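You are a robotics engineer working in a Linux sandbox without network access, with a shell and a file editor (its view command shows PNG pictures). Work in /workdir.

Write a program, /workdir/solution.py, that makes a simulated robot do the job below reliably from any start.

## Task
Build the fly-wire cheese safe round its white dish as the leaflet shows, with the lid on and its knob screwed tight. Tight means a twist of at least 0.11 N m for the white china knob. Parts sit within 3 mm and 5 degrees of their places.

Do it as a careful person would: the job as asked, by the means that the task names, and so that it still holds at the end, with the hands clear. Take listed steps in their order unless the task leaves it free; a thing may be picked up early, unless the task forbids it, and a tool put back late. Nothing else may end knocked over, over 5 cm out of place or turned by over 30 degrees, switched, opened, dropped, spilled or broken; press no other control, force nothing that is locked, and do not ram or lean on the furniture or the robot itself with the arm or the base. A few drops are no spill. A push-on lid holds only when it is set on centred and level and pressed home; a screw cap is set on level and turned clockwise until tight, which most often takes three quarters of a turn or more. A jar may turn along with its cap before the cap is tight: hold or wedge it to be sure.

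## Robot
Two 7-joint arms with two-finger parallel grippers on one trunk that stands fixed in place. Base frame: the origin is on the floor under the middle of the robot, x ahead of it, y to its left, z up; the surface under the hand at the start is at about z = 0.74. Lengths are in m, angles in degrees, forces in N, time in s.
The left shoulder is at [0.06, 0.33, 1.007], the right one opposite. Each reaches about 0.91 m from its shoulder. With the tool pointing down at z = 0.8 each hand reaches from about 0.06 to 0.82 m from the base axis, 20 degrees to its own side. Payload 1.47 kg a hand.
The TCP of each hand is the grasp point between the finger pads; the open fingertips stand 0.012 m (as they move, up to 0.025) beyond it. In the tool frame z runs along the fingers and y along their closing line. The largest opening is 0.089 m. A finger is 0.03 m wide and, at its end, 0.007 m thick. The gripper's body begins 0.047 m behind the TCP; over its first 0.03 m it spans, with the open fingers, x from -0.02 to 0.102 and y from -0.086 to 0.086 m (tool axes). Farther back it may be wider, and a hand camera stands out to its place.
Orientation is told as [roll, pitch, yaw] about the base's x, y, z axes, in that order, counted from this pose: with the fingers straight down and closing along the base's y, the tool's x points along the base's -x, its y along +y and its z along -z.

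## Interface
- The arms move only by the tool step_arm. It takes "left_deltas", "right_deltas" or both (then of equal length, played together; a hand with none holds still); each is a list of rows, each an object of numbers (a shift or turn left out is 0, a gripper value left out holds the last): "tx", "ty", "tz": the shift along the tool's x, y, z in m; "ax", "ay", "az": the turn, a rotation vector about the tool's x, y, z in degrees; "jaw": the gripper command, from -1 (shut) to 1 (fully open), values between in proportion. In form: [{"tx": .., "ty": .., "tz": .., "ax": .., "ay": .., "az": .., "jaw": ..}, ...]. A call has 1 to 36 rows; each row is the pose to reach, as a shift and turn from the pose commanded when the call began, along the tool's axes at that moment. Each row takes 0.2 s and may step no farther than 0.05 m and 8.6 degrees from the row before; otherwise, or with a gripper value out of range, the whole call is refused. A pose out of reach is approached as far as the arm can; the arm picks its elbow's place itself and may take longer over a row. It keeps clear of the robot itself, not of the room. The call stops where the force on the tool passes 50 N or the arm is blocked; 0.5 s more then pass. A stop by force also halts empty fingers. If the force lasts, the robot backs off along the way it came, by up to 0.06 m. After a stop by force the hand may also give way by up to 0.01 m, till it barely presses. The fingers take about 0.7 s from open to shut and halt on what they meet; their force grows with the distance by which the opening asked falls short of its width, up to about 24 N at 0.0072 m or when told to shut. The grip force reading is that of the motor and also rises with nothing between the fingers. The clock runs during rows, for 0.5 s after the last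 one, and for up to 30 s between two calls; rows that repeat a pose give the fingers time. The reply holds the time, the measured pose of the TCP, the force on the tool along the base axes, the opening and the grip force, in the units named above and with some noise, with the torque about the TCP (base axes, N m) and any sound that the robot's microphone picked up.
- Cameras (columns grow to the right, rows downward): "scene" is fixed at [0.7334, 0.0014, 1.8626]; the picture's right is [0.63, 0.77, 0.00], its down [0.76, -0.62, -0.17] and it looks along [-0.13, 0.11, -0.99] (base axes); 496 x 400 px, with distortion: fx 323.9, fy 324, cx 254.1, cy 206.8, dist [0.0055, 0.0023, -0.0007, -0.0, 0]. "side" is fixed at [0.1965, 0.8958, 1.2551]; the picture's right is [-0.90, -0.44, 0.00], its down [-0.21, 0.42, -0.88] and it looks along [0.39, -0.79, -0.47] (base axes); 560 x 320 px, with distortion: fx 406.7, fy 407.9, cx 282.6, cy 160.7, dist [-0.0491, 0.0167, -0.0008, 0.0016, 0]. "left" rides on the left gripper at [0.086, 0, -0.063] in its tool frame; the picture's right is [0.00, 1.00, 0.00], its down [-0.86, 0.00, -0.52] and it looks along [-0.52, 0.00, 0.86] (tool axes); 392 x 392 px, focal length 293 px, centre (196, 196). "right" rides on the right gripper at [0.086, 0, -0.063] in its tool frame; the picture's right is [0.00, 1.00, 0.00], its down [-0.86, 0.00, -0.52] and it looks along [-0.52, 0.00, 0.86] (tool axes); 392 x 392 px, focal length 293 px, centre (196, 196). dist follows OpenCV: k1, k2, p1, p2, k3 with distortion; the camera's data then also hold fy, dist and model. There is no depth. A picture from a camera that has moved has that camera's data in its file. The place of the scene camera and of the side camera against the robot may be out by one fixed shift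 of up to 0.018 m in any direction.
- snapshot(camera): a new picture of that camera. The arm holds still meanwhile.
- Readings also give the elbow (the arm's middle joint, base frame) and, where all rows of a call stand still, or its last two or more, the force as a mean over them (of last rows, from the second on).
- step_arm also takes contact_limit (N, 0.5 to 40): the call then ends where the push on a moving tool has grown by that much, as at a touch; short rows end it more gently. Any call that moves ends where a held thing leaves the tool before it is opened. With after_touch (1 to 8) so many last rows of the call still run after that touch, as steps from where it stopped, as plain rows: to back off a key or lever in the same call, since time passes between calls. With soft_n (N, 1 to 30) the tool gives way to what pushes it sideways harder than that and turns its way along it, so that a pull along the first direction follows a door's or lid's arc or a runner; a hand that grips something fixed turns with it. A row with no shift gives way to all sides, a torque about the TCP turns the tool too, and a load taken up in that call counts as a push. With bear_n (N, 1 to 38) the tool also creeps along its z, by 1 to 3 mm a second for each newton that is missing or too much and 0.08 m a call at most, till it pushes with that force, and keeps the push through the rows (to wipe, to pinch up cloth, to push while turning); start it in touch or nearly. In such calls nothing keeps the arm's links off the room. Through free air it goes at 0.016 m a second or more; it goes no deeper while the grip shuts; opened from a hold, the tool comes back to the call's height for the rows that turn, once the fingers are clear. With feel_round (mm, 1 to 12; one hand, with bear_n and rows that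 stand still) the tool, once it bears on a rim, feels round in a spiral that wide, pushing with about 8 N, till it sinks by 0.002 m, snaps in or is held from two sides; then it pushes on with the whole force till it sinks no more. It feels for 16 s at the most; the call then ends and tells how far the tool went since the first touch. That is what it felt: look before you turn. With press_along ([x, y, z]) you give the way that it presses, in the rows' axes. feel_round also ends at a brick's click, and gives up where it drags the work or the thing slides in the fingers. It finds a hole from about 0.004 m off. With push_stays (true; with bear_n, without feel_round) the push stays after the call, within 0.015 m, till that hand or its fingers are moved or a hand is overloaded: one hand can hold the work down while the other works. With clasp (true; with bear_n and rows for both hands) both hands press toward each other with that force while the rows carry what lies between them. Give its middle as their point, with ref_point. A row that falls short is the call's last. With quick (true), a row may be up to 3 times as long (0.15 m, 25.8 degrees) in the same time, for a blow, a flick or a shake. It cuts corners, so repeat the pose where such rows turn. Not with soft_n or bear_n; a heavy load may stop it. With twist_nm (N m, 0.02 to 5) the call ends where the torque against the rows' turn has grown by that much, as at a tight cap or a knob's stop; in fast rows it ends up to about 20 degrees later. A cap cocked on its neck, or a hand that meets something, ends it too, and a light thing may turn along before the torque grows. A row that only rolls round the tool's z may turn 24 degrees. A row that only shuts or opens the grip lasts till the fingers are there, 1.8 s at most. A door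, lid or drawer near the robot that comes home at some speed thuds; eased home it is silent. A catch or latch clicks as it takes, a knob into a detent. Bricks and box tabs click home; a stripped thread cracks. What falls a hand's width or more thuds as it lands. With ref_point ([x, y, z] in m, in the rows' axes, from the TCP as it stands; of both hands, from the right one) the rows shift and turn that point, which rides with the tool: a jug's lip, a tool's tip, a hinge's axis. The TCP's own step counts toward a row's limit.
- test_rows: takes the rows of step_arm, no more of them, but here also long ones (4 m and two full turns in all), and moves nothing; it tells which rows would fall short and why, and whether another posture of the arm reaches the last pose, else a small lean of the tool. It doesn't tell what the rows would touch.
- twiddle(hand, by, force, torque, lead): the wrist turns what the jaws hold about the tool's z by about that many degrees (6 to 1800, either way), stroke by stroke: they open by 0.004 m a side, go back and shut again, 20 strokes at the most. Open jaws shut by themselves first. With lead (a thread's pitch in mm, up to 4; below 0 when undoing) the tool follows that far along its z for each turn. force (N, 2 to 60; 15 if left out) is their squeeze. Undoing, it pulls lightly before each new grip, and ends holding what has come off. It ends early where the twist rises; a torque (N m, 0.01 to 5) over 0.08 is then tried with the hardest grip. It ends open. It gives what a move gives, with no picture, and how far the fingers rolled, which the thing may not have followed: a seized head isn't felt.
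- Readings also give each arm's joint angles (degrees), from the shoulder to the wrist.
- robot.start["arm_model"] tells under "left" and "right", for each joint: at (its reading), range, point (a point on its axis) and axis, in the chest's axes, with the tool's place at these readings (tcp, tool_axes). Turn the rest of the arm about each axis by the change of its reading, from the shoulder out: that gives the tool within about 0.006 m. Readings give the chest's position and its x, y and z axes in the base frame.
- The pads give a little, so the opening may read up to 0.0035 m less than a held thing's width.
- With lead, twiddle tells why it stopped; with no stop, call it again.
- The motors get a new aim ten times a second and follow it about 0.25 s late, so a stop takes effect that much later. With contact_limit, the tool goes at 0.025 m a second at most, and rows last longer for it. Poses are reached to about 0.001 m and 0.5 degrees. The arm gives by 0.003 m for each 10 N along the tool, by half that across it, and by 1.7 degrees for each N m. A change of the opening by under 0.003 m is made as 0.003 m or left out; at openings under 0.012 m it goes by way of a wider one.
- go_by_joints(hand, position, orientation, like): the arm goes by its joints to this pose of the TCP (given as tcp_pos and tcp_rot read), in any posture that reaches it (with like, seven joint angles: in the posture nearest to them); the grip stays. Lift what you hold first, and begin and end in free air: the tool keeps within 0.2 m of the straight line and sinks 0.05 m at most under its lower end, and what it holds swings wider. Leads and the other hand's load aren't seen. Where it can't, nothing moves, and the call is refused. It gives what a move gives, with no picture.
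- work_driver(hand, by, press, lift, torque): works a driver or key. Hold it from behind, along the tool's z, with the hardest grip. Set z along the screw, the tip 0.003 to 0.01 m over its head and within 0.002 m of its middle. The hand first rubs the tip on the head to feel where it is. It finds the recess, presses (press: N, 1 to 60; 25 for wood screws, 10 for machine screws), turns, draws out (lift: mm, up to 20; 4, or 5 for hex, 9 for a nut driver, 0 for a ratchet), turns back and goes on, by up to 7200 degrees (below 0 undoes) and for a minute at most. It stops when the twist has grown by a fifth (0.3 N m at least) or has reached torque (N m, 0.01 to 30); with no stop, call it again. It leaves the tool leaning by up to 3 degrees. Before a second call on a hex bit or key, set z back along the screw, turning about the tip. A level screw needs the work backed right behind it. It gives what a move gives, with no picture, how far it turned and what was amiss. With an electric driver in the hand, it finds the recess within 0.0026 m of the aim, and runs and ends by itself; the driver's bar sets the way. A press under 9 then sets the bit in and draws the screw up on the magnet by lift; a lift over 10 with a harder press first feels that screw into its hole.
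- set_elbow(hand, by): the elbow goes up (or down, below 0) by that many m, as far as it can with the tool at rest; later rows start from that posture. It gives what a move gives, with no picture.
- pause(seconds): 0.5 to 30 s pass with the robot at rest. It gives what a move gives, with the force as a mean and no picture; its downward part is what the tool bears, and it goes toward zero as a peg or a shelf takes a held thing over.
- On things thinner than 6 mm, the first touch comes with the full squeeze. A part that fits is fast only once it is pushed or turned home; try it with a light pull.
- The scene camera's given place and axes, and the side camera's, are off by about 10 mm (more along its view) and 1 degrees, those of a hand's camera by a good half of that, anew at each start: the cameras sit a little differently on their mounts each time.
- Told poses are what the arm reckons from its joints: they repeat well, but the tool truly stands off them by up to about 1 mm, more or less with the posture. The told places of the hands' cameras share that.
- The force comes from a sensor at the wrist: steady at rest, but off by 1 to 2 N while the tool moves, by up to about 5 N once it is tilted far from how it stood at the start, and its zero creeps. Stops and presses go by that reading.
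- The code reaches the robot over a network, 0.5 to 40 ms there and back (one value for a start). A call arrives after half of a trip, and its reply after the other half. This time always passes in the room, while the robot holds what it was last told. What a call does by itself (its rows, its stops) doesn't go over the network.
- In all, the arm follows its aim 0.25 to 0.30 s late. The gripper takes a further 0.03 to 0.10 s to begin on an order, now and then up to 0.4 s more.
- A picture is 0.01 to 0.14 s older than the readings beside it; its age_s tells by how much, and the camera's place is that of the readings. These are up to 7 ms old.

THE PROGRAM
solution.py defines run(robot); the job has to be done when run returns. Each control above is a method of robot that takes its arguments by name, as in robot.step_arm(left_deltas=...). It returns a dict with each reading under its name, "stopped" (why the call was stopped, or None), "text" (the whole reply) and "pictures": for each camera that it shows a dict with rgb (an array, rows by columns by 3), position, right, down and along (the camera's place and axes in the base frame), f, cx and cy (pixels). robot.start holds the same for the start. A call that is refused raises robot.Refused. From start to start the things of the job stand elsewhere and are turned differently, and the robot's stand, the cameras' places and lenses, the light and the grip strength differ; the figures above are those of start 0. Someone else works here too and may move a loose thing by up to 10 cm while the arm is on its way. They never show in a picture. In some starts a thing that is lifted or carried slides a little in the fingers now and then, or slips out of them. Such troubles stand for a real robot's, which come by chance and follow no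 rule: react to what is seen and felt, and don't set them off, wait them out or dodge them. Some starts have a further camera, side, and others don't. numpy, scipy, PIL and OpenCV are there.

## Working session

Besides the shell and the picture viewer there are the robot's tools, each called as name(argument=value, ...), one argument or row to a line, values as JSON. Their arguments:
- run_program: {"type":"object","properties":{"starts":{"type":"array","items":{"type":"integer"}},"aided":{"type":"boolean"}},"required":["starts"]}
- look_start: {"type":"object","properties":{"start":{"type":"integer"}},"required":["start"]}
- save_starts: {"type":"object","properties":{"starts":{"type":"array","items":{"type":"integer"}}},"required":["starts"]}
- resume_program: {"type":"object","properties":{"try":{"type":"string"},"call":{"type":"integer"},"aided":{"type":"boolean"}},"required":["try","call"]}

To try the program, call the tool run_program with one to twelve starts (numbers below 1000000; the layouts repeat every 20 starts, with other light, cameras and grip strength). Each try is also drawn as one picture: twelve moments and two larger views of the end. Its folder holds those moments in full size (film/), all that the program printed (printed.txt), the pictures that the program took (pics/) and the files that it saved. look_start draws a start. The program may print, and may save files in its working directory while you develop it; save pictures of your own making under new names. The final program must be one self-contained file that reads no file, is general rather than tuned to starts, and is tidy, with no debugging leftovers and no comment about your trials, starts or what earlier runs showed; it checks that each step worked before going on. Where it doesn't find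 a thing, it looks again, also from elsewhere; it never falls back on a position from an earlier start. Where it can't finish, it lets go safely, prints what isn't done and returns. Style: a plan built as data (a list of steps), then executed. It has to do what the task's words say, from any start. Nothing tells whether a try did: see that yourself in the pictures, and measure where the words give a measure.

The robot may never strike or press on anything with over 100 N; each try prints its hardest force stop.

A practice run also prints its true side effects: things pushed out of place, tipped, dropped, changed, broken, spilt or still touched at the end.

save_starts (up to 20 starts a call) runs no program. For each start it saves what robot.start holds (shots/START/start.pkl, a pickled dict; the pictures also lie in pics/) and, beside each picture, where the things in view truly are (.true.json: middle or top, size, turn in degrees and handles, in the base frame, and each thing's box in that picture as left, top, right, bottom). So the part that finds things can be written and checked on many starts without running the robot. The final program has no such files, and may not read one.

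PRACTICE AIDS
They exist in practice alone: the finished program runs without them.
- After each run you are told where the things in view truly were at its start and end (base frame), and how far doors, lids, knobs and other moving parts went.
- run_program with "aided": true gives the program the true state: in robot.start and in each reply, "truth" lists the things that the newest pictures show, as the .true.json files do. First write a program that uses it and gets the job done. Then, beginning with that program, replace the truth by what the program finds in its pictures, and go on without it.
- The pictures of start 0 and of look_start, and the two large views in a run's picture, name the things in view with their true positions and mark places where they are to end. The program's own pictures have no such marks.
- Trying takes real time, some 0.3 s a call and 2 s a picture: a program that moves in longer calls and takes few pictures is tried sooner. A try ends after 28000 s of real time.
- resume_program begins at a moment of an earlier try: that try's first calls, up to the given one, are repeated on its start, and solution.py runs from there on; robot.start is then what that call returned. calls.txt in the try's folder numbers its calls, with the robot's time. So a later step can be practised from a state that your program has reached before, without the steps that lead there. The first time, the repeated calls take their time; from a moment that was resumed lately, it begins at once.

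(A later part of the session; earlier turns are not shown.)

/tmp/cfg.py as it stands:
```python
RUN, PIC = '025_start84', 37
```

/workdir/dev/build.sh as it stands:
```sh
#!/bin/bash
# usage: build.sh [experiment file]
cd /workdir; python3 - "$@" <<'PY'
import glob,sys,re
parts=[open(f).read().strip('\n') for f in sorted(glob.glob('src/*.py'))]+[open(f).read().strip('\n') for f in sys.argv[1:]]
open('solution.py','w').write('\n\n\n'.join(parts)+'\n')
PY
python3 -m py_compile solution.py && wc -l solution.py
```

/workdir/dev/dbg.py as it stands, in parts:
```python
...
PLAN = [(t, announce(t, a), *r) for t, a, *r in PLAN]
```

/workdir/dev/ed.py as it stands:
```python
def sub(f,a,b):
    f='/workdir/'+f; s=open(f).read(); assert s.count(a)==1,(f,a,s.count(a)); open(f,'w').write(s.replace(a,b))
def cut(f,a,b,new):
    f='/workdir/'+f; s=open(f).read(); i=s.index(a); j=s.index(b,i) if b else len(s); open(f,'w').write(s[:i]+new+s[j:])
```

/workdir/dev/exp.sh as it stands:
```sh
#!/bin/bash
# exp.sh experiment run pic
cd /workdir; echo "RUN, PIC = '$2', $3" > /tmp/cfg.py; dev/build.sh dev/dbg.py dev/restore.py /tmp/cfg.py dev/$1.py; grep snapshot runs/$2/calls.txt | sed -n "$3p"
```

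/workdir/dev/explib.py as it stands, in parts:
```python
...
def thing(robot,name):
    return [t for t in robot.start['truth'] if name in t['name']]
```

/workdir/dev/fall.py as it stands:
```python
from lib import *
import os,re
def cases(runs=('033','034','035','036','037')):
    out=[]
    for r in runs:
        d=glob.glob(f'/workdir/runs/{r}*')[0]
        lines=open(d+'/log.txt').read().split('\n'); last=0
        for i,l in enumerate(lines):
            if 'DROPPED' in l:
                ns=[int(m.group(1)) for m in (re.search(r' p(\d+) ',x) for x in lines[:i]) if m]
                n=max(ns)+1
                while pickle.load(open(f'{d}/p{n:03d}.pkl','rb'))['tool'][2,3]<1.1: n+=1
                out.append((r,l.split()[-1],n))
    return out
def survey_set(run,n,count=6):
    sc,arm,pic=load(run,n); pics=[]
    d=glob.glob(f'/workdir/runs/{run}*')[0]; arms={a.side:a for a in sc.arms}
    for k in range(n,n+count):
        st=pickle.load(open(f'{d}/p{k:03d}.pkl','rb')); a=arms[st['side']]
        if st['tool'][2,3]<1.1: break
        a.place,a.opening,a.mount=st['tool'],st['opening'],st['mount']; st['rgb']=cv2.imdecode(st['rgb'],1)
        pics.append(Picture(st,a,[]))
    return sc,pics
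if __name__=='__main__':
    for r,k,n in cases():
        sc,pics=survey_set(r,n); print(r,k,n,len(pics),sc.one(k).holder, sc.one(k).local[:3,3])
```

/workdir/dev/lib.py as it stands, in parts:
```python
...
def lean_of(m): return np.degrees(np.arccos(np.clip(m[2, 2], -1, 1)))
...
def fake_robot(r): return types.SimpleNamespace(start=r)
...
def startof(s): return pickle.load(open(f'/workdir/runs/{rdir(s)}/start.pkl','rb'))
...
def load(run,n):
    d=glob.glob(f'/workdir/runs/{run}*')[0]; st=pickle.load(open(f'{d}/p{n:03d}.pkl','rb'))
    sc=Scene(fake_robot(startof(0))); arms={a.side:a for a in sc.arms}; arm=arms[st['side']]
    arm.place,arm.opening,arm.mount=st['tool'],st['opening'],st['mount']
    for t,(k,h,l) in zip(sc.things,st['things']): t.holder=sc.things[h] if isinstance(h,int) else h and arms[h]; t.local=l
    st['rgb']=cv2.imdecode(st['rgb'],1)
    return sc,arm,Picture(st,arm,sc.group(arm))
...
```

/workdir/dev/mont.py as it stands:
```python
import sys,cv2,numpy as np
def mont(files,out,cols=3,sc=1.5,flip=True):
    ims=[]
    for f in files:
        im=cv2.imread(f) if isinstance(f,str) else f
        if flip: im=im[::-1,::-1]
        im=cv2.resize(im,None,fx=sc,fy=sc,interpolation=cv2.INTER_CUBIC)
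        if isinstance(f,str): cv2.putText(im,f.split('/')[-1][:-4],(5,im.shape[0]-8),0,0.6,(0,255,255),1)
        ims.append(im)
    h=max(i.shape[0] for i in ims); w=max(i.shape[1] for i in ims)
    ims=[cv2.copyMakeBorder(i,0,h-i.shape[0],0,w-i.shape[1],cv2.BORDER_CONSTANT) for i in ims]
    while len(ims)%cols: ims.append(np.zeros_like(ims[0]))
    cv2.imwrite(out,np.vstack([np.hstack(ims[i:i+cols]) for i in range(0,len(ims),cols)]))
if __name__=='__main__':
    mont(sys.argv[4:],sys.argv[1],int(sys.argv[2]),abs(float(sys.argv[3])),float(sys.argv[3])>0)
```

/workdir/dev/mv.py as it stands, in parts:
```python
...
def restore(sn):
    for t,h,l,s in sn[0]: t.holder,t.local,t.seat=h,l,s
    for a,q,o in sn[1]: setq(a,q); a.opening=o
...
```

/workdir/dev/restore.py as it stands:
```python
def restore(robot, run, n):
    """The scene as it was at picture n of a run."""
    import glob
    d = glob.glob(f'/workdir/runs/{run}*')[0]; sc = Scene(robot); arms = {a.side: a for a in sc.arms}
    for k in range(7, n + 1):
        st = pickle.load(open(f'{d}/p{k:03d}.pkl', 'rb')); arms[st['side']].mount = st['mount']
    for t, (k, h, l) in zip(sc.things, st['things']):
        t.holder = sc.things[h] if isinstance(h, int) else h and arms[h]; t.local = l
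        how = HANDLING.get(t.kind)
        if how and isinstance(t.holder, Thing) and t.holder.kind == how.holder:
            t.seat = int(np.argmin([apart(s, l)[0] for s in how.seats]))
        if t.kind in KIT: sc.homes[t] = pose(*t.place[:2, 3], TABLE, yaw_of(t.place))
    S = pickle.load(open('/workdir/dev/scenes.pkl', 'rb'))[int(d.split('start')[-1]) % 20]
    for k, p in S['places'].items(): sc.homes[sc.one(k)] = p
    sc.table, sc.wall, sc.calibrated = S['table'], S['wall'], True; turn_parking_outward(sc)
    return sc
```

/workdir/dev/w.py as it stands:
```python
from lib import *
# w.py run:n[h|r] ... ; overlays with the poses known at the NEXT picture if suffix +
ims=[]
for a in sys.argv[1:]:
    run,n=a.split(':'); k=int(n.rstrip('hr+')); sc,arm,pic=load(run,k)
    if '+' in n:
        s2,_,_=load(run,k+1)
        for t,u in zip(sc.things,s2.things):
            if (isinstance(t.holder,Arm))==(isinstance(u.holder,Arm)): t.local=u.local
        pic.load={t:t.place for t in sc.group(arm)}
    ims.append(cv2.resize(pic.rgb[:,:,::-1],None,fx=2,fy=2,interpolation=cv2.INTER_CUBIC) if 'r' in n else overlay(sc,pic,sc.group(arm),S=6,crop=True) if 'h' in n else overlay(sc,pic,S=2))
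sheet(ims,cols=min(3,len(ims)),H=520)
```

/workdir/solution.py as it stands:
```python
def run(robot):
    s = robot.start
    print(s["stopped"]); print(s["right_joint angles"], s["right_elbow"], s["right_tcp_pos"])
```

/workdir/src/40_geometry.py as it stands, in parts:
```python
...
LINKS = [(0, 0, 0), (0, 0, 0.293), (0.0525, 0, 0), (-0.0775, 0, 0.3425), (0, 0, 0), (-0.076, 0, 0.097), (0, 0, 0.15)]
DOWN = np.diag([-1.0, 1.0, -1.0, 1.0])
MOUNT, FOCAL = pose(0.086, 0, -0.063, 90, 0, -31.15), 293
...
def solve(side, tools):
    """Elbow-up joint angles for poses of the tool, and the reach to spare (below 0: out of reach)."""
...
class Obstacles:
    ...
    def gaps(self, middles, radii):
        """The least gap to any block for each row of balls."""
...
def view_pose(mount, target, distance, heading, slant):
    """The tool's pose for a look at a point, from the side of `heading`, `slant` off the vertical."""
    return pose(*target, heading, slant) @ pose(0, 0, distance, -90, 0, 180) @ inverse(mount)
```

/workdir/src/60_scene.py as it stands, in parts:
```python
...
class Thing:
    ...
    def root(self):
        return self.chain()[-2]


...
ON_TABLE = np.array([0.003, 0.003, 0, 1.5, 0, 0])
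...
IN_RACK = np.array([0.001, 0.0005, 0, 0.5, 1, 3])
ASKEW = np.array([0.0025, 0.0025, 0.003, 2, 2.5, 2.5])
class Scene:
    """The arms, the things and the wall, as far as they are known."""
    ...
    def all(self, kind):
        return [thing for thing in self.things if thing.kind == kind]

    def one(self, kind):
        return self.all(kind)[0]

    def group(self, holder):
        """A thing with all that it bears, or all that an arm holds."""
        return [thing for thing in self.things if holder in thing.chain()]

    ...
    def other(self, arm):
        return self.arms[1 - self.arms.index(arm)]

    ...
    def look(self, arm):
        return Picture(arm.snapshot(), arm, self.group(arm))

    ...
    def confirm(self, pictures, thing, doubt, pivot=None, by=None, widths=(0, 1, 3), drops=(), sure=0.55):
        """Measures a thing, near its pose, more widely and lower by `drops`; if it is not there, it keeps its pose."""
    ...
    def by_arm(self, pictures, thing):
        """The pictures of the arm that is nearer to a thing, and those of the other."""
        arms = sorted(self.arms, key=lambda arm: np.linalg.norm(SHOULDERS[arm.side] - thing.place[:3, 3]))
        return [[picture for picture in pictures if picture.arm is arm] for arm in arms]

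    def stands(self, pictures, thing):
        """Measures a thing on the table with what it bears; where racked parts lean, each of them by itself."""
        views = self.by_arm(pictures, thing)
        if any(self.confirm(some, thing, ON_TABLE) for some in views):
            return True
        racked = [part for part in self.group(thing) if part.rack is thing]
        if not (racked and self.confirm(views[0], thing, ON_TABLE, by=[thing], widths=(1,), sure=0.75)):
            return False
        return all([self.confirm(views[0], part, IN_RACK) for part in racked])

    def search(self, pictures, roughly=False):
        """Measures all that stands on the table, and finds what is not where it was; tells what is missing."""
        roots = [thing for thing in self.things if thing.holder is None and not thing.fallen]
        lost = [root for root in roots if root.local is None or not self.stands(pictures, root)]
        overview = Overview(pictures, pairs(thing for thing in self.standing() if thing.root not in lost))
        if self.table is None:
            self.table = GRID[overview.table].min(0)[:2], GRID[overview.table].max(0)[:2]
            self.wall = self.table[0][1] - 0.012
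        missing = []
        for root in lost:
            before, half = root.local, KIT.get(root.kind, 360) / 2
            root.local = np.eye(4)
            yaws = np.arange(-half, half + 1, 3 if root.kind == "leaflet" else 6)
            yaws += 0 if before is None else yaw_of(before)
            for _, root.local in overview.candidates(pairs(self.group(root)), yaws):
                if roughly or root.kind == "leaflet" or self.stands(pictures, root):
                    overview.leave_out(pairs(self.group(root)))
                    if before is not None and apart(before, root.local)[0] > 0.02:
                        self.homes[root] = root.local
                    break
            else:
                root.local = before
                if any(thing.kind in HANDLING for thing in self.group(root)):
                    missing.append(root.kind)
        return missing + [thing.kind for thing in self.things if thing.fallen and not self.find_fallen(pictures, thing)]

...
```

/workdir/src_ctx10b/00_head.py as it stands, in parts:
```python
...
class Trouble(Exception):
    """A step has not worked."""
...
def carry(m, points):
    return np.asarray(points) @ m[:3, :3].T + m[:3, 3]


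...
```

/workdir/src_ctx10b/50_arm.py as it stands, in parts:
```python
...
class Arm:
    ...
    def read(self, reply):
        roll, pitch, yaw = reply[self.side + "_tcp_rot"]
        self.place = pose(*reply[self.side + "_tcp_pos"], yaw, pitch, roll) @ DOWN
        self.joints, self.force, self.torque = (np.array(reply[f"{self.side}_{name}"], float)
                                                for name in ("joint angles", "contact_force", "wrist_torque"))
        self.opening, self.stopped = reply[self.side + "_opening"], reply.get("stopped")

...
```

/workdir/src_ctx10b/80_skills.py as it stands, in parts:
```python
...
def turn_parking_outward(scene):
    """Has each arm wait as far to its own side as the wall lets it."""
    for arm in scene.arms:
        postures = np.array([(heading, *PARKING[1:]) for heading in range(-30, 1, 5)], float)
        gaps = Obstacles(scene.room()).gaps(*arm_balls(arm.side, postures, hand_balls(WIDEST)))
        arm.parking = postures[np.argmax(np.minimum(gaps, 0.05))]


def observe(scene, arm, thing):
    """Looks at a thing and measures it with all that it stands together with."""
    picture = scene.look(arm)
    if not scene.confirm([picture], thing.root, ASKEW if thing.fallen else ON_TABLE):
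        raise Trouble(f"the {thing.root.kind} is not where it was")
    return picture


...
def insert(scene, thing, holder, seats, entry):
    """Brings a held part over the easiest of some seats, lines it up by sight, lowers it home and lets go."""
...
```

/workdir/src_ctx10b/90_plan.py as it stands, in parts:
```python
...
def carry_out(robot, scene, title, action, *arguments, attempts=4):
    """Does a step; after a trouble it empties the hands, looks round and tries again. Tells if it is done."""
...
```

```bash
cd /workdir; python3 - <<'EOF'
import sys; sys.path.insert(0,'dev')
from ed import *
sub('src/40_geometry.py','''DOWN = np.diag''','''LINK_RADII = (0.085, 0.085, 0.12, 0.11, 0.085, 0.085, 0.05)
DOWN = np.diag''')
EOF
cd dev; python3 - <<'EOF'
from fall import *
sc,pics=survey_set('047',47); r=sc.one('panel_rack')
_m=Scene.measure
def measure(self,p,t,d,*a,**k):
    f=_m(self,p,t,d,*a,**k); print(t.kind,round(f.support,2),f.count,(f.x*1e3).round()); return f
Scene.measure=measure
print(sc.stands(pics,r))
for p in sc.all('panel'): print(carry(p.place,[0,0,0.052]),lean_of(p.place).round(1))
print(sc.stands(pics,r))
sc2,arm,pic=load('047',46)
for a,b in zip(sc2.things,sc.things): a.local=b.local
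print(sc2.confirm([pic],sc2.one('panel_rack'),ON_TABLE))
EOF
cat mock.py | head -60
```

```text
panel_rack 0.45 1577 [ -3.  -0. 229.]
panel_rack 0.47 1593 [  -3.   -1. -252.]
panel_rack 0.48 1594 [  -3.   -1. -251.]
panel_rack 0.53 186 [   1.   -1. -459.]
panel_rack 0.56 182 [ -1.  -1. 106.]
panel_rack 0.52 225 [ 17.  -0. 793.]
panel_rack 0.92 162 [ -3.  -0. 120.]
panel 0.67 423 [   1.    0. -261. -931.  176.]
panel 0.71 411 [  1.  -0. 440. 803.  66.]
panel 0.73 411 [   1.   -1.  476.  608. -184.]
panel 0.38 380 [   -0.    -0.  -520. -1304.  1223.]
panel 0.79 360 [   0.    0.  120.  895. 4900.]
panel 0.79 360 [   0.    1.  117.  976. 5132.]
panel 0.63 347 [    0.     0.  -134.  -908. -1081.]
panel 0.75 342 [    1.     0.  -518.  -821. -4466.]
panel 0.74 342 [    2.     0.  -730. -1359. -4427.]
panel 0.74 312 [   1.   -0. -366. -114.  168.]
panel 0.76 287 [   0.   -0.  110. 1133.  175.]
panel 0.78 311 [    3.     1. -1072. -1463.   468.]
True
[0.6672 0.2371 0.798 ] 0.8
[0.7036 0.2579 0.7978] 5.0
[0.7508 0.285  0.7978] 4.5
[0.7875 0.3047 0.798 ] 0.2
panel_rack 0.77 1588 [  0.   0. -14.]
panel_rack 0.77 1588 [  0.   0. -18.]
panel_rack 0.77 1588 [  0.  -0. -14.]
True
panel_rack 0.56 491 [   1.    0. -213.]
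panel_rack 0.55 491 [   2.    0. -181.]
panel_rack 0.55 491 [   2.    0. -183.]
True
"""Kinematic mock: the planner on the surveyed layouts, with perfect sight."""
from lib import *
import lib
SC=pickle.load(open('scenes.pkl','rb'))
class Refused(Exception): pass
def setq(a,q): a.joints=np.array(q,float); a.place=a.aim=link_frames(a.side,a.joints)[-1][0]
def play(a,rows,goal,**o):
    if 'jaw' in rows[0]:
        w=(rows[0]['jaw']+1)/2*WIDEST; a.opening=w if w>0 else CUR['width']; return True
    if len(rows)>1 and set(rows[0])=={'az','tz'}:
        a.joints=a.joints+np.eye(7)[6]*SENSES[a.side][6]*rows[-1]['az']; a.place=a.aim=goal; CUR['turn']+=rows[-1]['az']>200; return CUR['turn']<9 or bool(a.joints.__setitem__(6,0))
    a.torque=np.array([0,0,.3])
    q,sp=solve(a.side,goal)
    if sp[0]<0: LOG.append(f'UNREACH{sp[0]:.3f}')
    if np.abs(q[0]-a.joints).max()>60 and CUR['turn']==0: LOG.append('JUMP')
    a.joints=q[0]; a.place=a.aim=goal; a.stopped=None; return True
def swing(a,q):
    sc=CUR['scene']; g=sc.obstacles(a).gaps(*arm_balls(a.side,np.linspace(a.joints,q,30),sc.riders(a)))
    if g.min()<0.004: LOG.append(f'<gap {g.min()*1e3:.0f} at {g.argmin()} {a.place[:3,3].round(2)}->{link_frames(a.side,q)[-1][0,:3,3].round(2)}>')
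    CUR['gap']=min(CUR['gap'],g.min()); CUR['n']+=1; setq(a,q)
Arm.play=play; Arm.swing=swing
Scene.look=lambda *a:None; lib.line_up=lambda *a,**k:None; lib.observe=lambda *a:None; lib.measure_in_hand=lambda *a,**k:None; lib.check_seated=lambda *a:None; lib.survey=lambda *a:None
def grooves(pic,post):
    T=min(CUR['T']['post'],key=lambda p:np.linalg.norm((p-post.place)[:2,3])); k=round((yaw_of(T)-yaw_of(post.place))/90); post.local=post.local@pose(yaw=90*k)
lib.find_grooves=grooves
_take=lib.take
def take(scene,thing,chooser):
    CUR['width']=HANDLING[thing.kind].width; last=[]
    def ch(): last[:]=chooser(); return last
    arm,grip=_take(scene,thing,ch); t=180-lean_of(grip)
    LOG.append(f"{thing.kind[:2]}{arm.side[0].upper()}{last[0]:.1f}"+(f"/{t:.0f}" if t>1 and thing.kind!='dish' else '')); return arm,grip
lib.take=take
_sh=lib.shove
def shove(scene,h,place):
    d=(place-h.root.place)[:2,3]*100; LOG.append(f"[{d[0]:.0f},{d[1]:.0f},{(yaw_of(place)-yaw_of(h.root.place)+180)%360-180:.0f}]"); _sh(scene,h,place)
lib.shove=shove
def lower(arm,thing,goal,entry):
    arm.slide(shifted(arm.aim,(goal[2,3]-thing.place[2,3])*UP)); return 0
lib.lower=lower
LOG=[];CUR={}
def go(s,change=None):
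    r=fake_robot(startof(s)); r.Refused=Refused; sc=Scene(r); LOG.clear(); CUR.update(scene=sc,gap=1,n=0,T=truth(s),turn=0); t0=time.time()
    for k,p in SC[s]['places'].items(): sc.one(k).local=p; sc.homes[sc.one(k)]=p
    sc.table,sc.wall=SC[s]['table'],SC[s]['wall']; turn_parking_outward(sc)
    for a in sc.arms: setq(a,a.parking)
    if change: change(sc)
    for title,action,*args in PLAN[1:]:
        try: action(sc,*args)
        except Trouble as e: LOG.append(f'FAIL {title}: {e}'); break
    print(s,f"park{sc.arms[1].parking[0]:.0f}",*LOG,f"gap {CUR['gap']*1e3:.0f} n{CUR['n']} {time.time()-t0:.0f}s",flush=True); return sc
if __name__=='__main__':
    for s in map(int,sys.argv[1:]) if sys.argv[1:] else range(20): go(s)
```

```bash
cd /workdir/dev; (python3 mock.py 0 1 2 3 4 5 6 7 8 9 > /tmp/a.txt & python3 mock.py 10 11 12 13 14 15 16 17 18 19 > /tmp/b.txt; wait; cat /tmp/a.txt /tmp/b.txt | cut -c1-230); python3 - <<'EOF'
from lib import *
SC=pickle.load(open('scenes.pkl','rb'))
for s in range(20):
    sc=Scene(fake_robot(startof(s)))
    for k,p in SC[s]['places'].items(): sc.one(k).local=p
    sc.table,sc.wall=SC[s]['table'],SC[s]['wall']; turn_parking_outward(sc); out=[]
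    for arm in sc.arms:
      o=np.sign(SHOULDERS[arm.side][1])
      for shift in ((0,0),(-0.1,-0.03),(-0.02,0.05)):
        for x, y, heading, slant in ((0.6, 0.28, 0, -5), (0.55, 0.05, -90, 0), (0.55, 0.27, 90, 0)):
            out.append(int(sc.gaps(arm,solve(arm.side,view_pose(MOUNT,(x+shift[0],(y+shift[1])*o,TABLE),0.55,heading*o,slant))[0])[0]*1e3))
    print(s,round(sc.wall,3),int(sc.gaps(sc.arms[1],sc.arms[1].parking)[0]*1e3),min(out[:9]),out[9:])
EOF
```

```text
0 park-5 diL1.6 poL0.1 poL0.0 poL0.0 poL0.0 paL1.6 paL0.6 paL0.6 paL0.6/15 frR1.5 liR0.8/20 knR1.1 knL0.0 gap 6 n55 26s
1 park-10 [-8,-2,0] baL0.0 diL1.6 poL2.0/20 poL0.0 poL0.0 poL0.0 paR1.1/15 paL0.8/8 paL0.6 <gap 3 at 28 [0.68 0.2  0.88]->[0.59 0.03 0.99]> paL0.1/8 frR1.6 liR0.6/20 knR1.1 knL0.0 gap 3 n56 23s
2 park-20 diL1.6 poR0.0 poR0.0 poL0.0 poL0.0 paL0.6 paL0.6 paL0.5 <gap 3 at 28 [0.61 0.22 0.88]->[0.54 0.04 0.99]> paL0.0 frL1.5 liR0.0 knR1.6 knL0.0 gap 3 n54 20s
3 park-20 [-4,1,-8] paL0.6 [2,0,15] baL0.0 diL1.6 poL2.0/20 poL0.0 poL0.0 poL0.0 paL0.6 paL0.6 paL0.6 paL0.1/8 frR1.5 liR0.0 knR1.2 knR0.0 gap 6 n56 24s
4 park-30 diL1.6 poR0.4 poR0.0 poL0.3 poR0.0 paR0.6 paL0.6 paL0.6 paL0.0 frR2.1 liR0.0 knR1.2 knL0.0 gap 6 n53 20s
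5 park-20 [-4,1,22] paL0.6 diL1.6 poL0.3 poL0.0 poL0.0 poL0.0 paL0.6 paL0.6 paL0.5 paL0.4/15 frR1.5 liR0.6/20 knR2.4/20 knR1.1 knL0.0 gap 6 n64 25s
6 park-20 diL1.6 poL2.0/20 poL0.0 poL0.0 poL0.0 paL1.2/15 paL0.8/8 paL0.6 paL0.0 frR1.5 liR0.2 knR1.1 knL0.0 gap 6 n54 20s
7 park-20 [-6,0,0] baL0.0 diL1.6 poR0.0 poL2.3/20 poL0.0 poL0.0 paR1.7/15 paL1.2/15 paL0.7 paL0.1/8 frR1.5 liR0.6/20 knR1.1 knR0.0 gap 6 n60 19s
8 park-30 [2,0,-15] baL0.0 diL1.6 poL0.7/20 poL0.0 poL0.0 poL0.0 paL1.1/15 paL1.0/15 paL0.7/8 paL0.2/8 frR1.5 liR0.0 knR4.8/20 knR1.1 knL0.0 gap 5 n64 19s
9 park-30 [-4,1,0] paL0.6 [-12,2,0] baR0.0 diL1.6 poR1.0 poL0.0 poL0.0 poL0.0 paR0.8/8 paL0.8/8 paL0.6 paL0.0 frR1.5 liR0.0 knR1.1 knR0.0 gap 6 n57 23s
10 park-20 [-4,1,0] paL1.5 diL1.6 poL2.0/20 poL0.0 poL0.0 poL0.0 paL0.9/8 paL0.7/8 paL0.5 paL0.1/8 frR1.6 liR0.0 knR2.6/20 knR1.1 knL0.0 gap 6 n62 27s
11 park-10 [-3,3,-22] paL0.6 knR2.2 [-6,2,0] baL0.0 diL1.6 poL2.1/20 poL0.0 poL0.0 poL0.0 paL0.7/8 paL0.5 paL0.7/8 paL0.9/15 frL1.5 liR0.6/20 knR1.3 knL0.0 gap 6 n64 27s
12 park-30 frR2.7 [-16,2,0] baR0.0 diL1.6 poR0.0 poL0.0 poL0.0 poL0.0 paL1.1/15 paL0.9/8 paL0.6 <gap 4 at 28 [0.71 0.15 0.88]->[ 0.54 -0.04  0.99]> paL0.4/15 frR1.6 liR0.1 knR1.1 knL0.0 gap 4 n61 26s
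13 park-20 [-4,1,15] paL0.6 [-12,-2,0] baL0.0 diL1.6 poL2.0/20 poL0.0 poL0.0 poL0.0 paL1.3/15 paL0.8/8 paL0.7/8 paL0.4/15 frR1.5 liR0.0 knR1.3 knL0.0 gap 4 n61 22s
14 park-5 [-4,2,8] paL0.6 diL1.6 poL2.2/20 poL0.0 poL0.0 poL0.0 paL0.9/8 paL0.8 paL0.6 paL0.1/8 frL1.5 liR0.1 knR1.1 knL0.0 gap 4 n59 23s
15 park-5 [-2,-1,22] paL0.6 [-12,-2,0] baL0.0 diL1.6 poL2.0/20 poL0.0 poL0.0 poL0.0 paL0.7/8 paL0.7/8 paL0.7/8 paL0.4/15 frL1.5 liR0.0 knR1.4 knL0.0 gap 6 n58 22s
16 park-20 [-2,1,8] paL0.7 diL1.6 poL2.7/20 poL0.9 poL0.0 poL0.0 paR1.0/15 paL1.1/15 paL0.6 <gap 2 at 28 [0.7  0.16 0.88]->[0.61 0.02 0.99]> paL0.4/15 frR1.5 liR0.6/20 knR1.2 knR0.0 gap 2 n57 24s
17 park-30 [-18,0,0] baR0.1 diL1.6 poR0.7 poL0.0 poR0.0 poL0.0 paR0.7/8 paL1.0/15 paL0.6 paL0.6/15 frR1.5 liR0.7/20 knR1.1 knR0.0 gap 6 n58 20s
18 park-10 [-4,1,0] paL0.6 [-8,-2,0] baL0.0 diL1.6 poL2.0/20 poL0.0 poL0.0 poL0.0 paL1.0/15 paL0.8/8 paL0.6 <gap 4 at 28 [0.7  0.25 0.88]->[0.58 0.04 0.99]> paL0.1/8 frR1.5 liR0.6/20 knR2.4/20 knR1.2 knL0.0 gap 4 n60 25s
19 park-5 diL1.6 poL0.3 poL0.3 poL0.2 poR0.0 paL0.6 paL0.6 paL0.6 paL1.1 frL1.5 liL0.0 knR2.4/20 knR1.1 knL0.0 gap 6 n56 21s
0 -0.492 45 277 [29, 61, 85, -22, 41, 75, 39, 49, 75]
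1 -0.536 62 286 [71, 102, 129, 19, 85, 119, 80, 93, 118]
2 -0.588 58 286 [120, 152, 181, 70, 137, 171, 130, 142, 168]
3 -0.592 61 286 [124, 156, 185, 74, 140, 175, 134, 146, 172]
4 -0.648 59 262 [178, 211, 241, 130, 194, 230, 189, 200, 227]
5 -0.592 61 286 [124, 156, 185, 74, 140, 175, 134, 146, 172]
6 -0.592 61 286 [124, 156, 185, 74, 140, 175, 134, 146, 172]
7 -0.588 58 286 [120, 152, 181, 70, 137, 171, 130, 142, 168]
8 -0.644 55 282 [174, 207, 237, 126, 190, 226, 185, 196, 223]
9 -0.644 55 282 [174, 207, 237, 126, 190, 226, 185, 196, 223]
10 -0.588 58 286 [120, 152, 181, 70, 137, 171, 130, 142, 168]
11 -0.54 65 286 [75, 106, 133, 23, 89, 123, 84, 97, 122]
12 -0.644 55 282 [174, 207, 237, 126, 190, 226, 185, 196, 223]
13 -0.592 61 286 [124, 156, 185, 74, 140, 175, 134, 146, 172]
14 -0.492 45 277 [29, 61, 85, -22, 41, 75, 39, 49, 75]
15 -0.492 45 277 [29, 61, 85, -22, 41, 75, 39, 49, 75]
16 -0.592 61 286 [124, 156, 185, 74, 140, 175, 134, 146, 172]
17 -0.64 51 282 [170, 203, 233, 122, 186, 222, 181, 192, 219]
18 -0.54 65 286 [75, 106, 133, 23, 89, 123, 84, 97, 122]
19 -0.492 45 277 [29, 61, 85, -22, 41, 75, 39, 49, 75]
```

```bash
cd /workdir; cp -r src src_ctx10c; cat > dev/expN.py <<'EOF'
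def run(robot):
    sc = restore(robot, RUN, PIC)
    for step in PLAN[9:]:
        print(step[0], carry_out(robot, sc, *step))
EOF
dev/exp.sh expN 047_start115 46
```

```text
1778 solution.py
231 341.2 s snapshot
```

resume_program(
  try="047_start115",
  call=231,
)

```text
start 115: the program ran to its end; ended at 970 s after 395 calls; force stops 0; side effects: none; picture: runs/049_start115/film.png
truly, at the start (base frame, m): oak safe base middle [0.727, 0.052, 0.751], turned 104.0 degrees; grooved corner post middle [0.568, 0.338, 0.811], turned -92.0 degrees; fly-wire panel middle [0.679, 0.267, 0.798], turned -82.0 degrees; grooved corner post middle [0.566, 0.284, 0.811], turned -2.0 degrees; fly-wire panel middle [0.725, 0.273, 0.798], turned -82.0 degrees; grooved corner post middle [0.564, 0.23, 0.811], turned -92.0 degrees; fly-wire panel middle [0.77, 0.279, 0.798], turned -82.0 degrees; grooved corner post middle [0.563, 0.176, 0.811], turned 178.0 degrees; fly-wire panel middle [0.816, 0.285, 0.798], turned -82.0 degrees; white cheese dish middle [0.761, 0.461, 0.754], turned 58.0 degrees; square top frame middle [0.547, -0.204, 0.747], turned -3.0 degrees; green safe lid middle [0.738, -0.21, 0.759], turned -6.0 degrees; white china knob middle [0.603, -0.384, 0.754], turned -172.0 degrees; post rack middle [0.565, 0.257, 0.751], turned -92.0 degrees
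truly, at the end (base frame, m): oak safe base middle [0.609, 0.033, 0.751], turned 104.0 degrees; grooved corner post middle [0.695, -0.02, 0.811], turned 104.0 degrees; fly-wire panel middle [0.679, 0.05, 0.814], turned -77.0 degrees; grooved corner post middle [0.662, 0.12, 0.811], turned -166.0 degrees; fly-wire panel middle [0.625, -0.037, 0.814], turned 13.0 degrees; grooved corner post middle [0.555, -0.054, 0.811], turned 14.0 degrees; fly-wire panel middle [0.752, 0.284, 0.798], turned -61.0 degrees; grooved corner post middle [0.522, 0.086, 0.811], turned -76.0 degrees; fly-wire panel middle [0.789, 0.304, 0.798], turned -62.0 degrees; white cheese dish middle [0.609, 0.034, 0.77], turned 36.0 degrees; square top frame middle [0.609, 0.033, 0.874], turned 13.0 degrees; green safe lid middle [0.609, 0.033, 0.892], turned 102.0 degrees; white china knob middle [0.609, 0.033, 0.916], turned -10.0 degrees; living room light switch middle [0.6, -0.487, 1.15], slid to -0.0 (shut 0.0, open 0.003)
truly, parts that move: living room light switch slides from 0 (shut) to 3 (open) mm: -0 at the start, -0 to -0 on the way, -0 at the end
slide panel 1 into the grooves: the panel_rack is not where it was
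slide panel 1 into the grooves: the panel_rack is not where it was
slide panel 1 into the grooves: the panel_rack is not where it was
slide panel 1 into the grooves: the panel_rack is not where it was
slide panel 1 into the grooves False
slide panel 2 into the grooves: the panel_rack is not where it was
slide panel 2 into the grooves: the panel_rack is not where it was
slide panel 2 into the grooves: the panel_rack is not where it was
slide panel 2 into the grooves: the panel_rack is not where it was
slide panel 2 into the grooves False
slide panel 3 into the grooves: the panel_rack is not where it was
slide panel 3 into the grooves True
slide panel 4 into the grooves True
set the top frame on the pegs True
put the lid on True
set the knob on its stud True
screw the knob tight True
take the hands clear True
```

```bash
cd /workdir; grep -B3 "take RAISED" runs/049_start115/log.txt | grep -v "^--" | cut -c1-100 | awk 'NR%4==3' ; grep -A3 "== slide panel [34]" runs/049_start115/log.txt | cut -c1-100; cd dev; python3 w.py 049:8+ 049:15+ >/dev/null; python3 -c "
import cv2; print(cv2.imread('/workdir/pics/a.png').shape)"
```

```text
344    p1 panel_rack 0.41/517 [-1.7 -0.3  0.3]
385    p8 panel_rack 0.41/447 [-2.  -0.9 -0. ]
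426    p15 panel_rack 0.41/439 [ 0.4 -0.3  0.2]
468    p22 panel_rack 0.42/455 [-1.8 -0.5  0.1]
471    p23 panel_rack 0.42/453 [-1.6 -0.5  0.2]
512    p30 panel_rack 0.40/434 [ 0.3 -0.3  0.2]
553    p37 panel_rack 0.42/500 [1.2 0.6 0.1]
594    p44 panel_rack 0.41/450 [ 0.7 -0.2  0.5]
597    p45 panel_rack 0.36/437 [ 1.3 -0.   0.7]
594 == slide panel 3 into the grooves
597    p45 panel_rack 0.40/450 [ 0.7 -0.2  0.4]
597    p45 panel_rack 0.36/438 [ 1.3 -0.   0.8]
597    p45 panel_rack 0.36/437 [ 1.3 -0.   0.7]
--
627 == slide panel 3 into the grooves
640    p52 panel_rack 0.58/446 [ 0.9 -0.1  0.3]
640    p52 panel_rack 0.58/446 [ 0.9 -0.1  0.3]
640    p52 panel_rack 0.58/446 [ 0.9 -0.1  0.3]
--
670 == slide panel 4 into the grooves
675    p57 panel_rack 0.56/498 [-0.2  0.1 -0.1]
675    p57 panel_rack 0.57/498 [-0.2  0.1 -0.1]
675    p57 panel_rack 0.56/498 [-0.2  0.1 -0.1]
(520, 1040, 3)
```

View /workdir/pics/a.png

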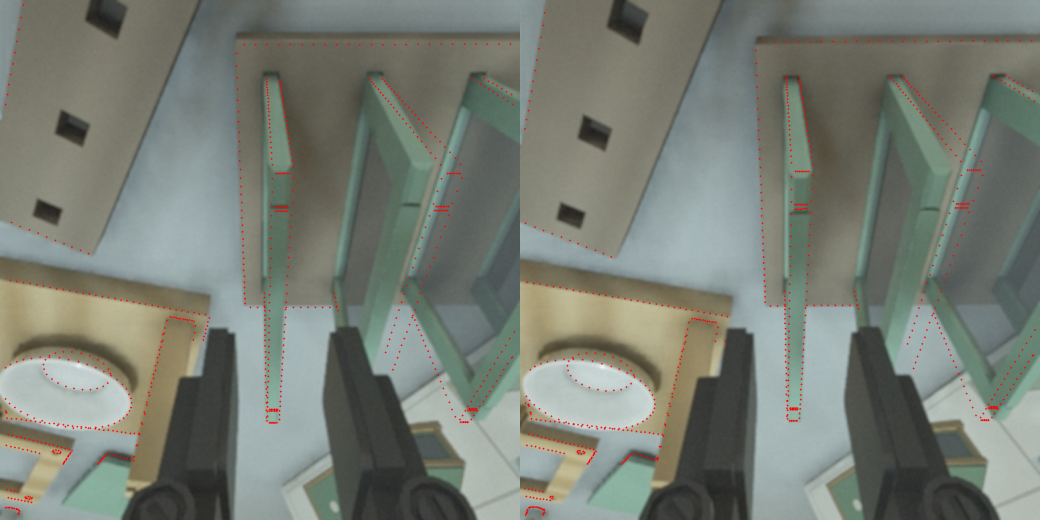

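```bash
cd /workdir; python3 - <<'EOF'
import sys; sys.path.insert(0,'dev')
from ed import *
f='src/60_scene.py'
cut(f,'''    def stands(self, pictures, thing):''','''    def search(self, pictures, roughly=False):''','''    def confirm_piecemeal(self, pictures, rack):
        """Measures a rack and then each of its parts by itself, as these may lean in their slots."""
        racked = [part for part in self.group(rack) if part.rack is rack]
        if not (racked and self.confirm(pictures, rack, ON_TABLE, by=[rack], widths=(1,), sure=0.7)):
            return False
        for part in racked:
            self.confirm(pictures, part, IN_RACK)
        return self.confirm(pictures, rack, ON_TABLE)

    def stands(self, pictures, thing):
        """Measures a thing on the table in the pictures of the nearer arm, or else in those of the other."""
        views = self.by_arm(pictures, thing)
        return any(self.confirm(some, thing, ON_TABLE) for some in views) or self.confirm_piecemeal(views[0], thing)

''')
sub('src/80_skills.py','''    picture = scene.look(arm)
    if not scene.confirm([picture], thing.root, ASKEW if thing.fallen else ON_TABLE):
        raise Trouble(f"the {thing.root.kind} is not where it was")
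    return picture''','''    picture, root, doubt = scene.look(arm), thing.root, ASKEW if thing.fallen else ON_TABLE
    if not (scene.confirm([picture], root, doubt) or scene.confirm_piecemeal([picture], root)):
        raise Trouble(f"the {root.kind} is not where it was")
    return picture''')
EOF
cd dev; python3 - <<'EOF'
from fall import *
_m=Scene.measure; L=[]
def measure(self,p,t,d,*a,**k):
    f=_m(self,p,t,d,*a,**k); L.append(f'{t.kind[-2:]}{f.support:.2f}/{f.count}'); return f
Scene.measure=measure
for n in (1,8,15,22,37):
    sc,arm,pic=load('049',n); L.clear(); r=sc.one('panel_rack')
    print(n,sc.confirm_piecemeal([pic],r),*L); print('   ',[(carry(p.place,[0,0,0.052])[:2]*1e3).round().tolist() for p in sc.all('panel')])
EOF
```

```text
1 True ck0.98/71 el0.74/183 el0.73/183 el0.73/183 el0.18/135 el0.64/121 el0.35/106 el0.07/121 el0.62/106 el0.62/105 el1.00/5 el1.00/5 el1.00/5 ck0.72/489 ck0.72/489 ck0.71/489
    [[667.0, 237.0], [705.0, 257.0], [752.0, 284.0], [788.0, 304.0]]
8 True ck0.99/67 el0.60/180 el0.69/176 el0.63/168 el0.29/116 el0.73/112 el0.81/114 el0.31/92 el0.76/82 el0.77/82 el0.00/0 el0.00/0 el0.00/0 ck0.78/442 ck0.77/442 ck0.78/442
    [[667.0, 237.0], [701.0, 260.0], [751.0, 284.0], [787.0, 305.0]]
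15 True ck0.98/67 el0.54/172 el0.61/166 el0.61/171 el0.24/116 el0.70/112 el0.80/111 el0.30/92 el0.77/82 el0.77/82 el0.00/0 el0.00/0 el0.00/0 ck0.76/429 ck0.76/428 ck0.76/428
    [[667.0, 237.0], [701.0, 260.0], [751.0, 283.0], [787.0, 304.0]]
22 True ck1.00/67 el0.60/183 el0.69/183 el0.68/183 el0.29/116 el0.69/114 el0.75/114 el0.25/94 el0.79/82 el0.76/82 el0.00/0 el0.00/0 el0.00/0 ck0.77/448 ck0.78/448 ck0.78/448
    [[667.0, 237.0], [702.0, 259.0], [751.0, 283.0], [787.0, 304.0]]
37 True ck1.00/69 el0.76/163 el0.76/168 el0.81/173 el0.14/148 el0.65/126 el0.36/113 el0.07/117 el0.67/102 el0.70/102 el1.00/4 el1.00/4 el1.00/4 ck0.76/470 ck0.75/470 ck0.76/470
    [[668.0, 238.0], [705.0, 258.0], [752.0, 284.0], [788.0, 304.0]]
```

```bash
cd /workdir; sed -i 's/PLAN\[9:\]/PLAN[9:13]/' dev/expN.py; dev/exp.sh expN 047_start115 46
```

```text
1782 solution.py
231 341.2 s snapshot
```

resume_program(
  try="047_start115",
  call=231,
)

```text
start 115: the program ran to its end; ended at 542 s after 134 calls; force stops 0; side effects: none; picture: runs/050_start115/film.png
truly, at the start (base frame, m): oak safe base middle [0.727, 0.052, 0.751], turned 104.0 degrees; grooved corner post middle [0.568, 0.338, 0.811], turned -92.0 degrees; fly-wire panel middle [0.679, 0.267, 0.798], turned -82.0 degrees; grooved corner post middle [0.566, 0.284, 0.811], turned -2.0 degrees; fly-wire panel middle [0.725, 0.273, 0.798], turned -82.0 degrees; grooved corner post middle [0.564, 0.23, 0.811], turned -92.0 degrees; fly-wire panel middle [0.77, 0.279, 0.798], turned -82.0 degrees; grooved corner post middle [0.563, 0.176, 0.811], turned 178.0 degrees; fly-wire panel middle [0.816, 0.285, 0.798], turned -82.0 degrees; white cheese dish middle [0.761, 0.461, 0.754], turned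 58.0 degrees; square top frame middle [0.547, -0.204, 0.747], turned -3.0 degrees; green safe lid middle [0.738, -0.21, 0.759], turned -6.0 degrees; white china knob middle [0.603, -0.384, 0.754], turned -172.0 degrees; post rack middle [0.565, 0.257, 0.751], turned -92.0 degrees
truly, at the end (base frame, m): oak safe base middle [0.609, 0.033, 0.751], turned 104.0 degrees; grooved corner post middle [0.696, -0.02, 0.811], turned 104.0 degrees; fly-wire panel middle [0.678, 0.05, 0.814], turned 104.0 degrees; grooved corner post middle [0.662, 0.12, 0.811], turned -166.0 degrees; fly-wire panel middle [0.626, -0.037, 0.814], turned 14.0 degrees; grooved corner post middle [0.556, -0.054, 0.811], turned 14.0 degrees; fly-wire panel middle [0.592, 0.103, 0.814], turned 14.0 degrees; grooved corner post middle [0.522, 0.086, 0.811], turned -76.0 degrees; fly-wire panel middle [0.539, 0.015, 0.814], turned 104.0 degrees; white cheese dish middle [0.61, 0.034, 0.77], turned 36.0 degrees; square top frame middle [0.547, -0.204, 0.747], turned -3.0 degrees; green safe lid middle [0.738, -0.21, 0.759], turned -6.0 degrees; white china knob middle [0.603, -0.384, 0.754], turned -172.0 degrees; living room light switch middle [0.6, -0.487, 1.15], slid to -0.0 (shut 0.0, open 0.003); post rack middle [0.565, 0.257, 0.751], turned -92.0 degrees; panel rack middle [0.728, 0.271, 0.75], turned -61.0 degrees
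truly, parts that move: living room light switch slides from 0 (shut) to 3 (open) mm: -0 at the start, -0 to -0 on the way, -0 at the end
slide panel 1 into the grooves True
slide panel 2 into the grooves True
slide panel 3 into the grooves True
slide panel 4 into the grooves True
```

```bash
cd /workdir; cp -r src src_ctx10d; dev/build.sh; awk 'length>120{print FILENAME": "FNR}' solution.py; python3 -m pyflakes solution.py 2>&1 | head; grep -n "#" solution.py | grep -v "# ----" | cut -c1-140; grep -n -i "open(\|pickle\|truth\|debug\|start [0-9]\|trial\|print(" solution.py | cut -c1-140; python3 - <<'EOF'
import re,ast
src=open('/workdir/solution.py').read(); t=ast.parse(src)
names=[n.name for n in ast.walk(t) if isinstance(n,(ast.FunctionDef,ast.ClassDef))]+[x.id for n in t.body if isinstance(n,ast.Assign) for tg in n.targets for x in ast.walk(tg) if isinstance(x,ast.Name)]
print([n for n in names if len(re.findall(r'\b'+n+r'\b',src))<2])
EOF
```

```text
1700 solution.py
python3.13: No module named pyflakes
440:# Warmth, greenness and brightness against the table's, and how much each of them varies.
754:        # A tilt that brings the camera over the part shows less of it.
819:# What stands on the table, in the order of the search, and the turn after which it looks the same.
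1689:            print(f"{title}: {trouble}")
1698:            print("Not done: " + "; ".join(title for title, *_ in PLAN[number:]))
1700:    print("The cheese safe is built and its knob is tight.")
[]
```

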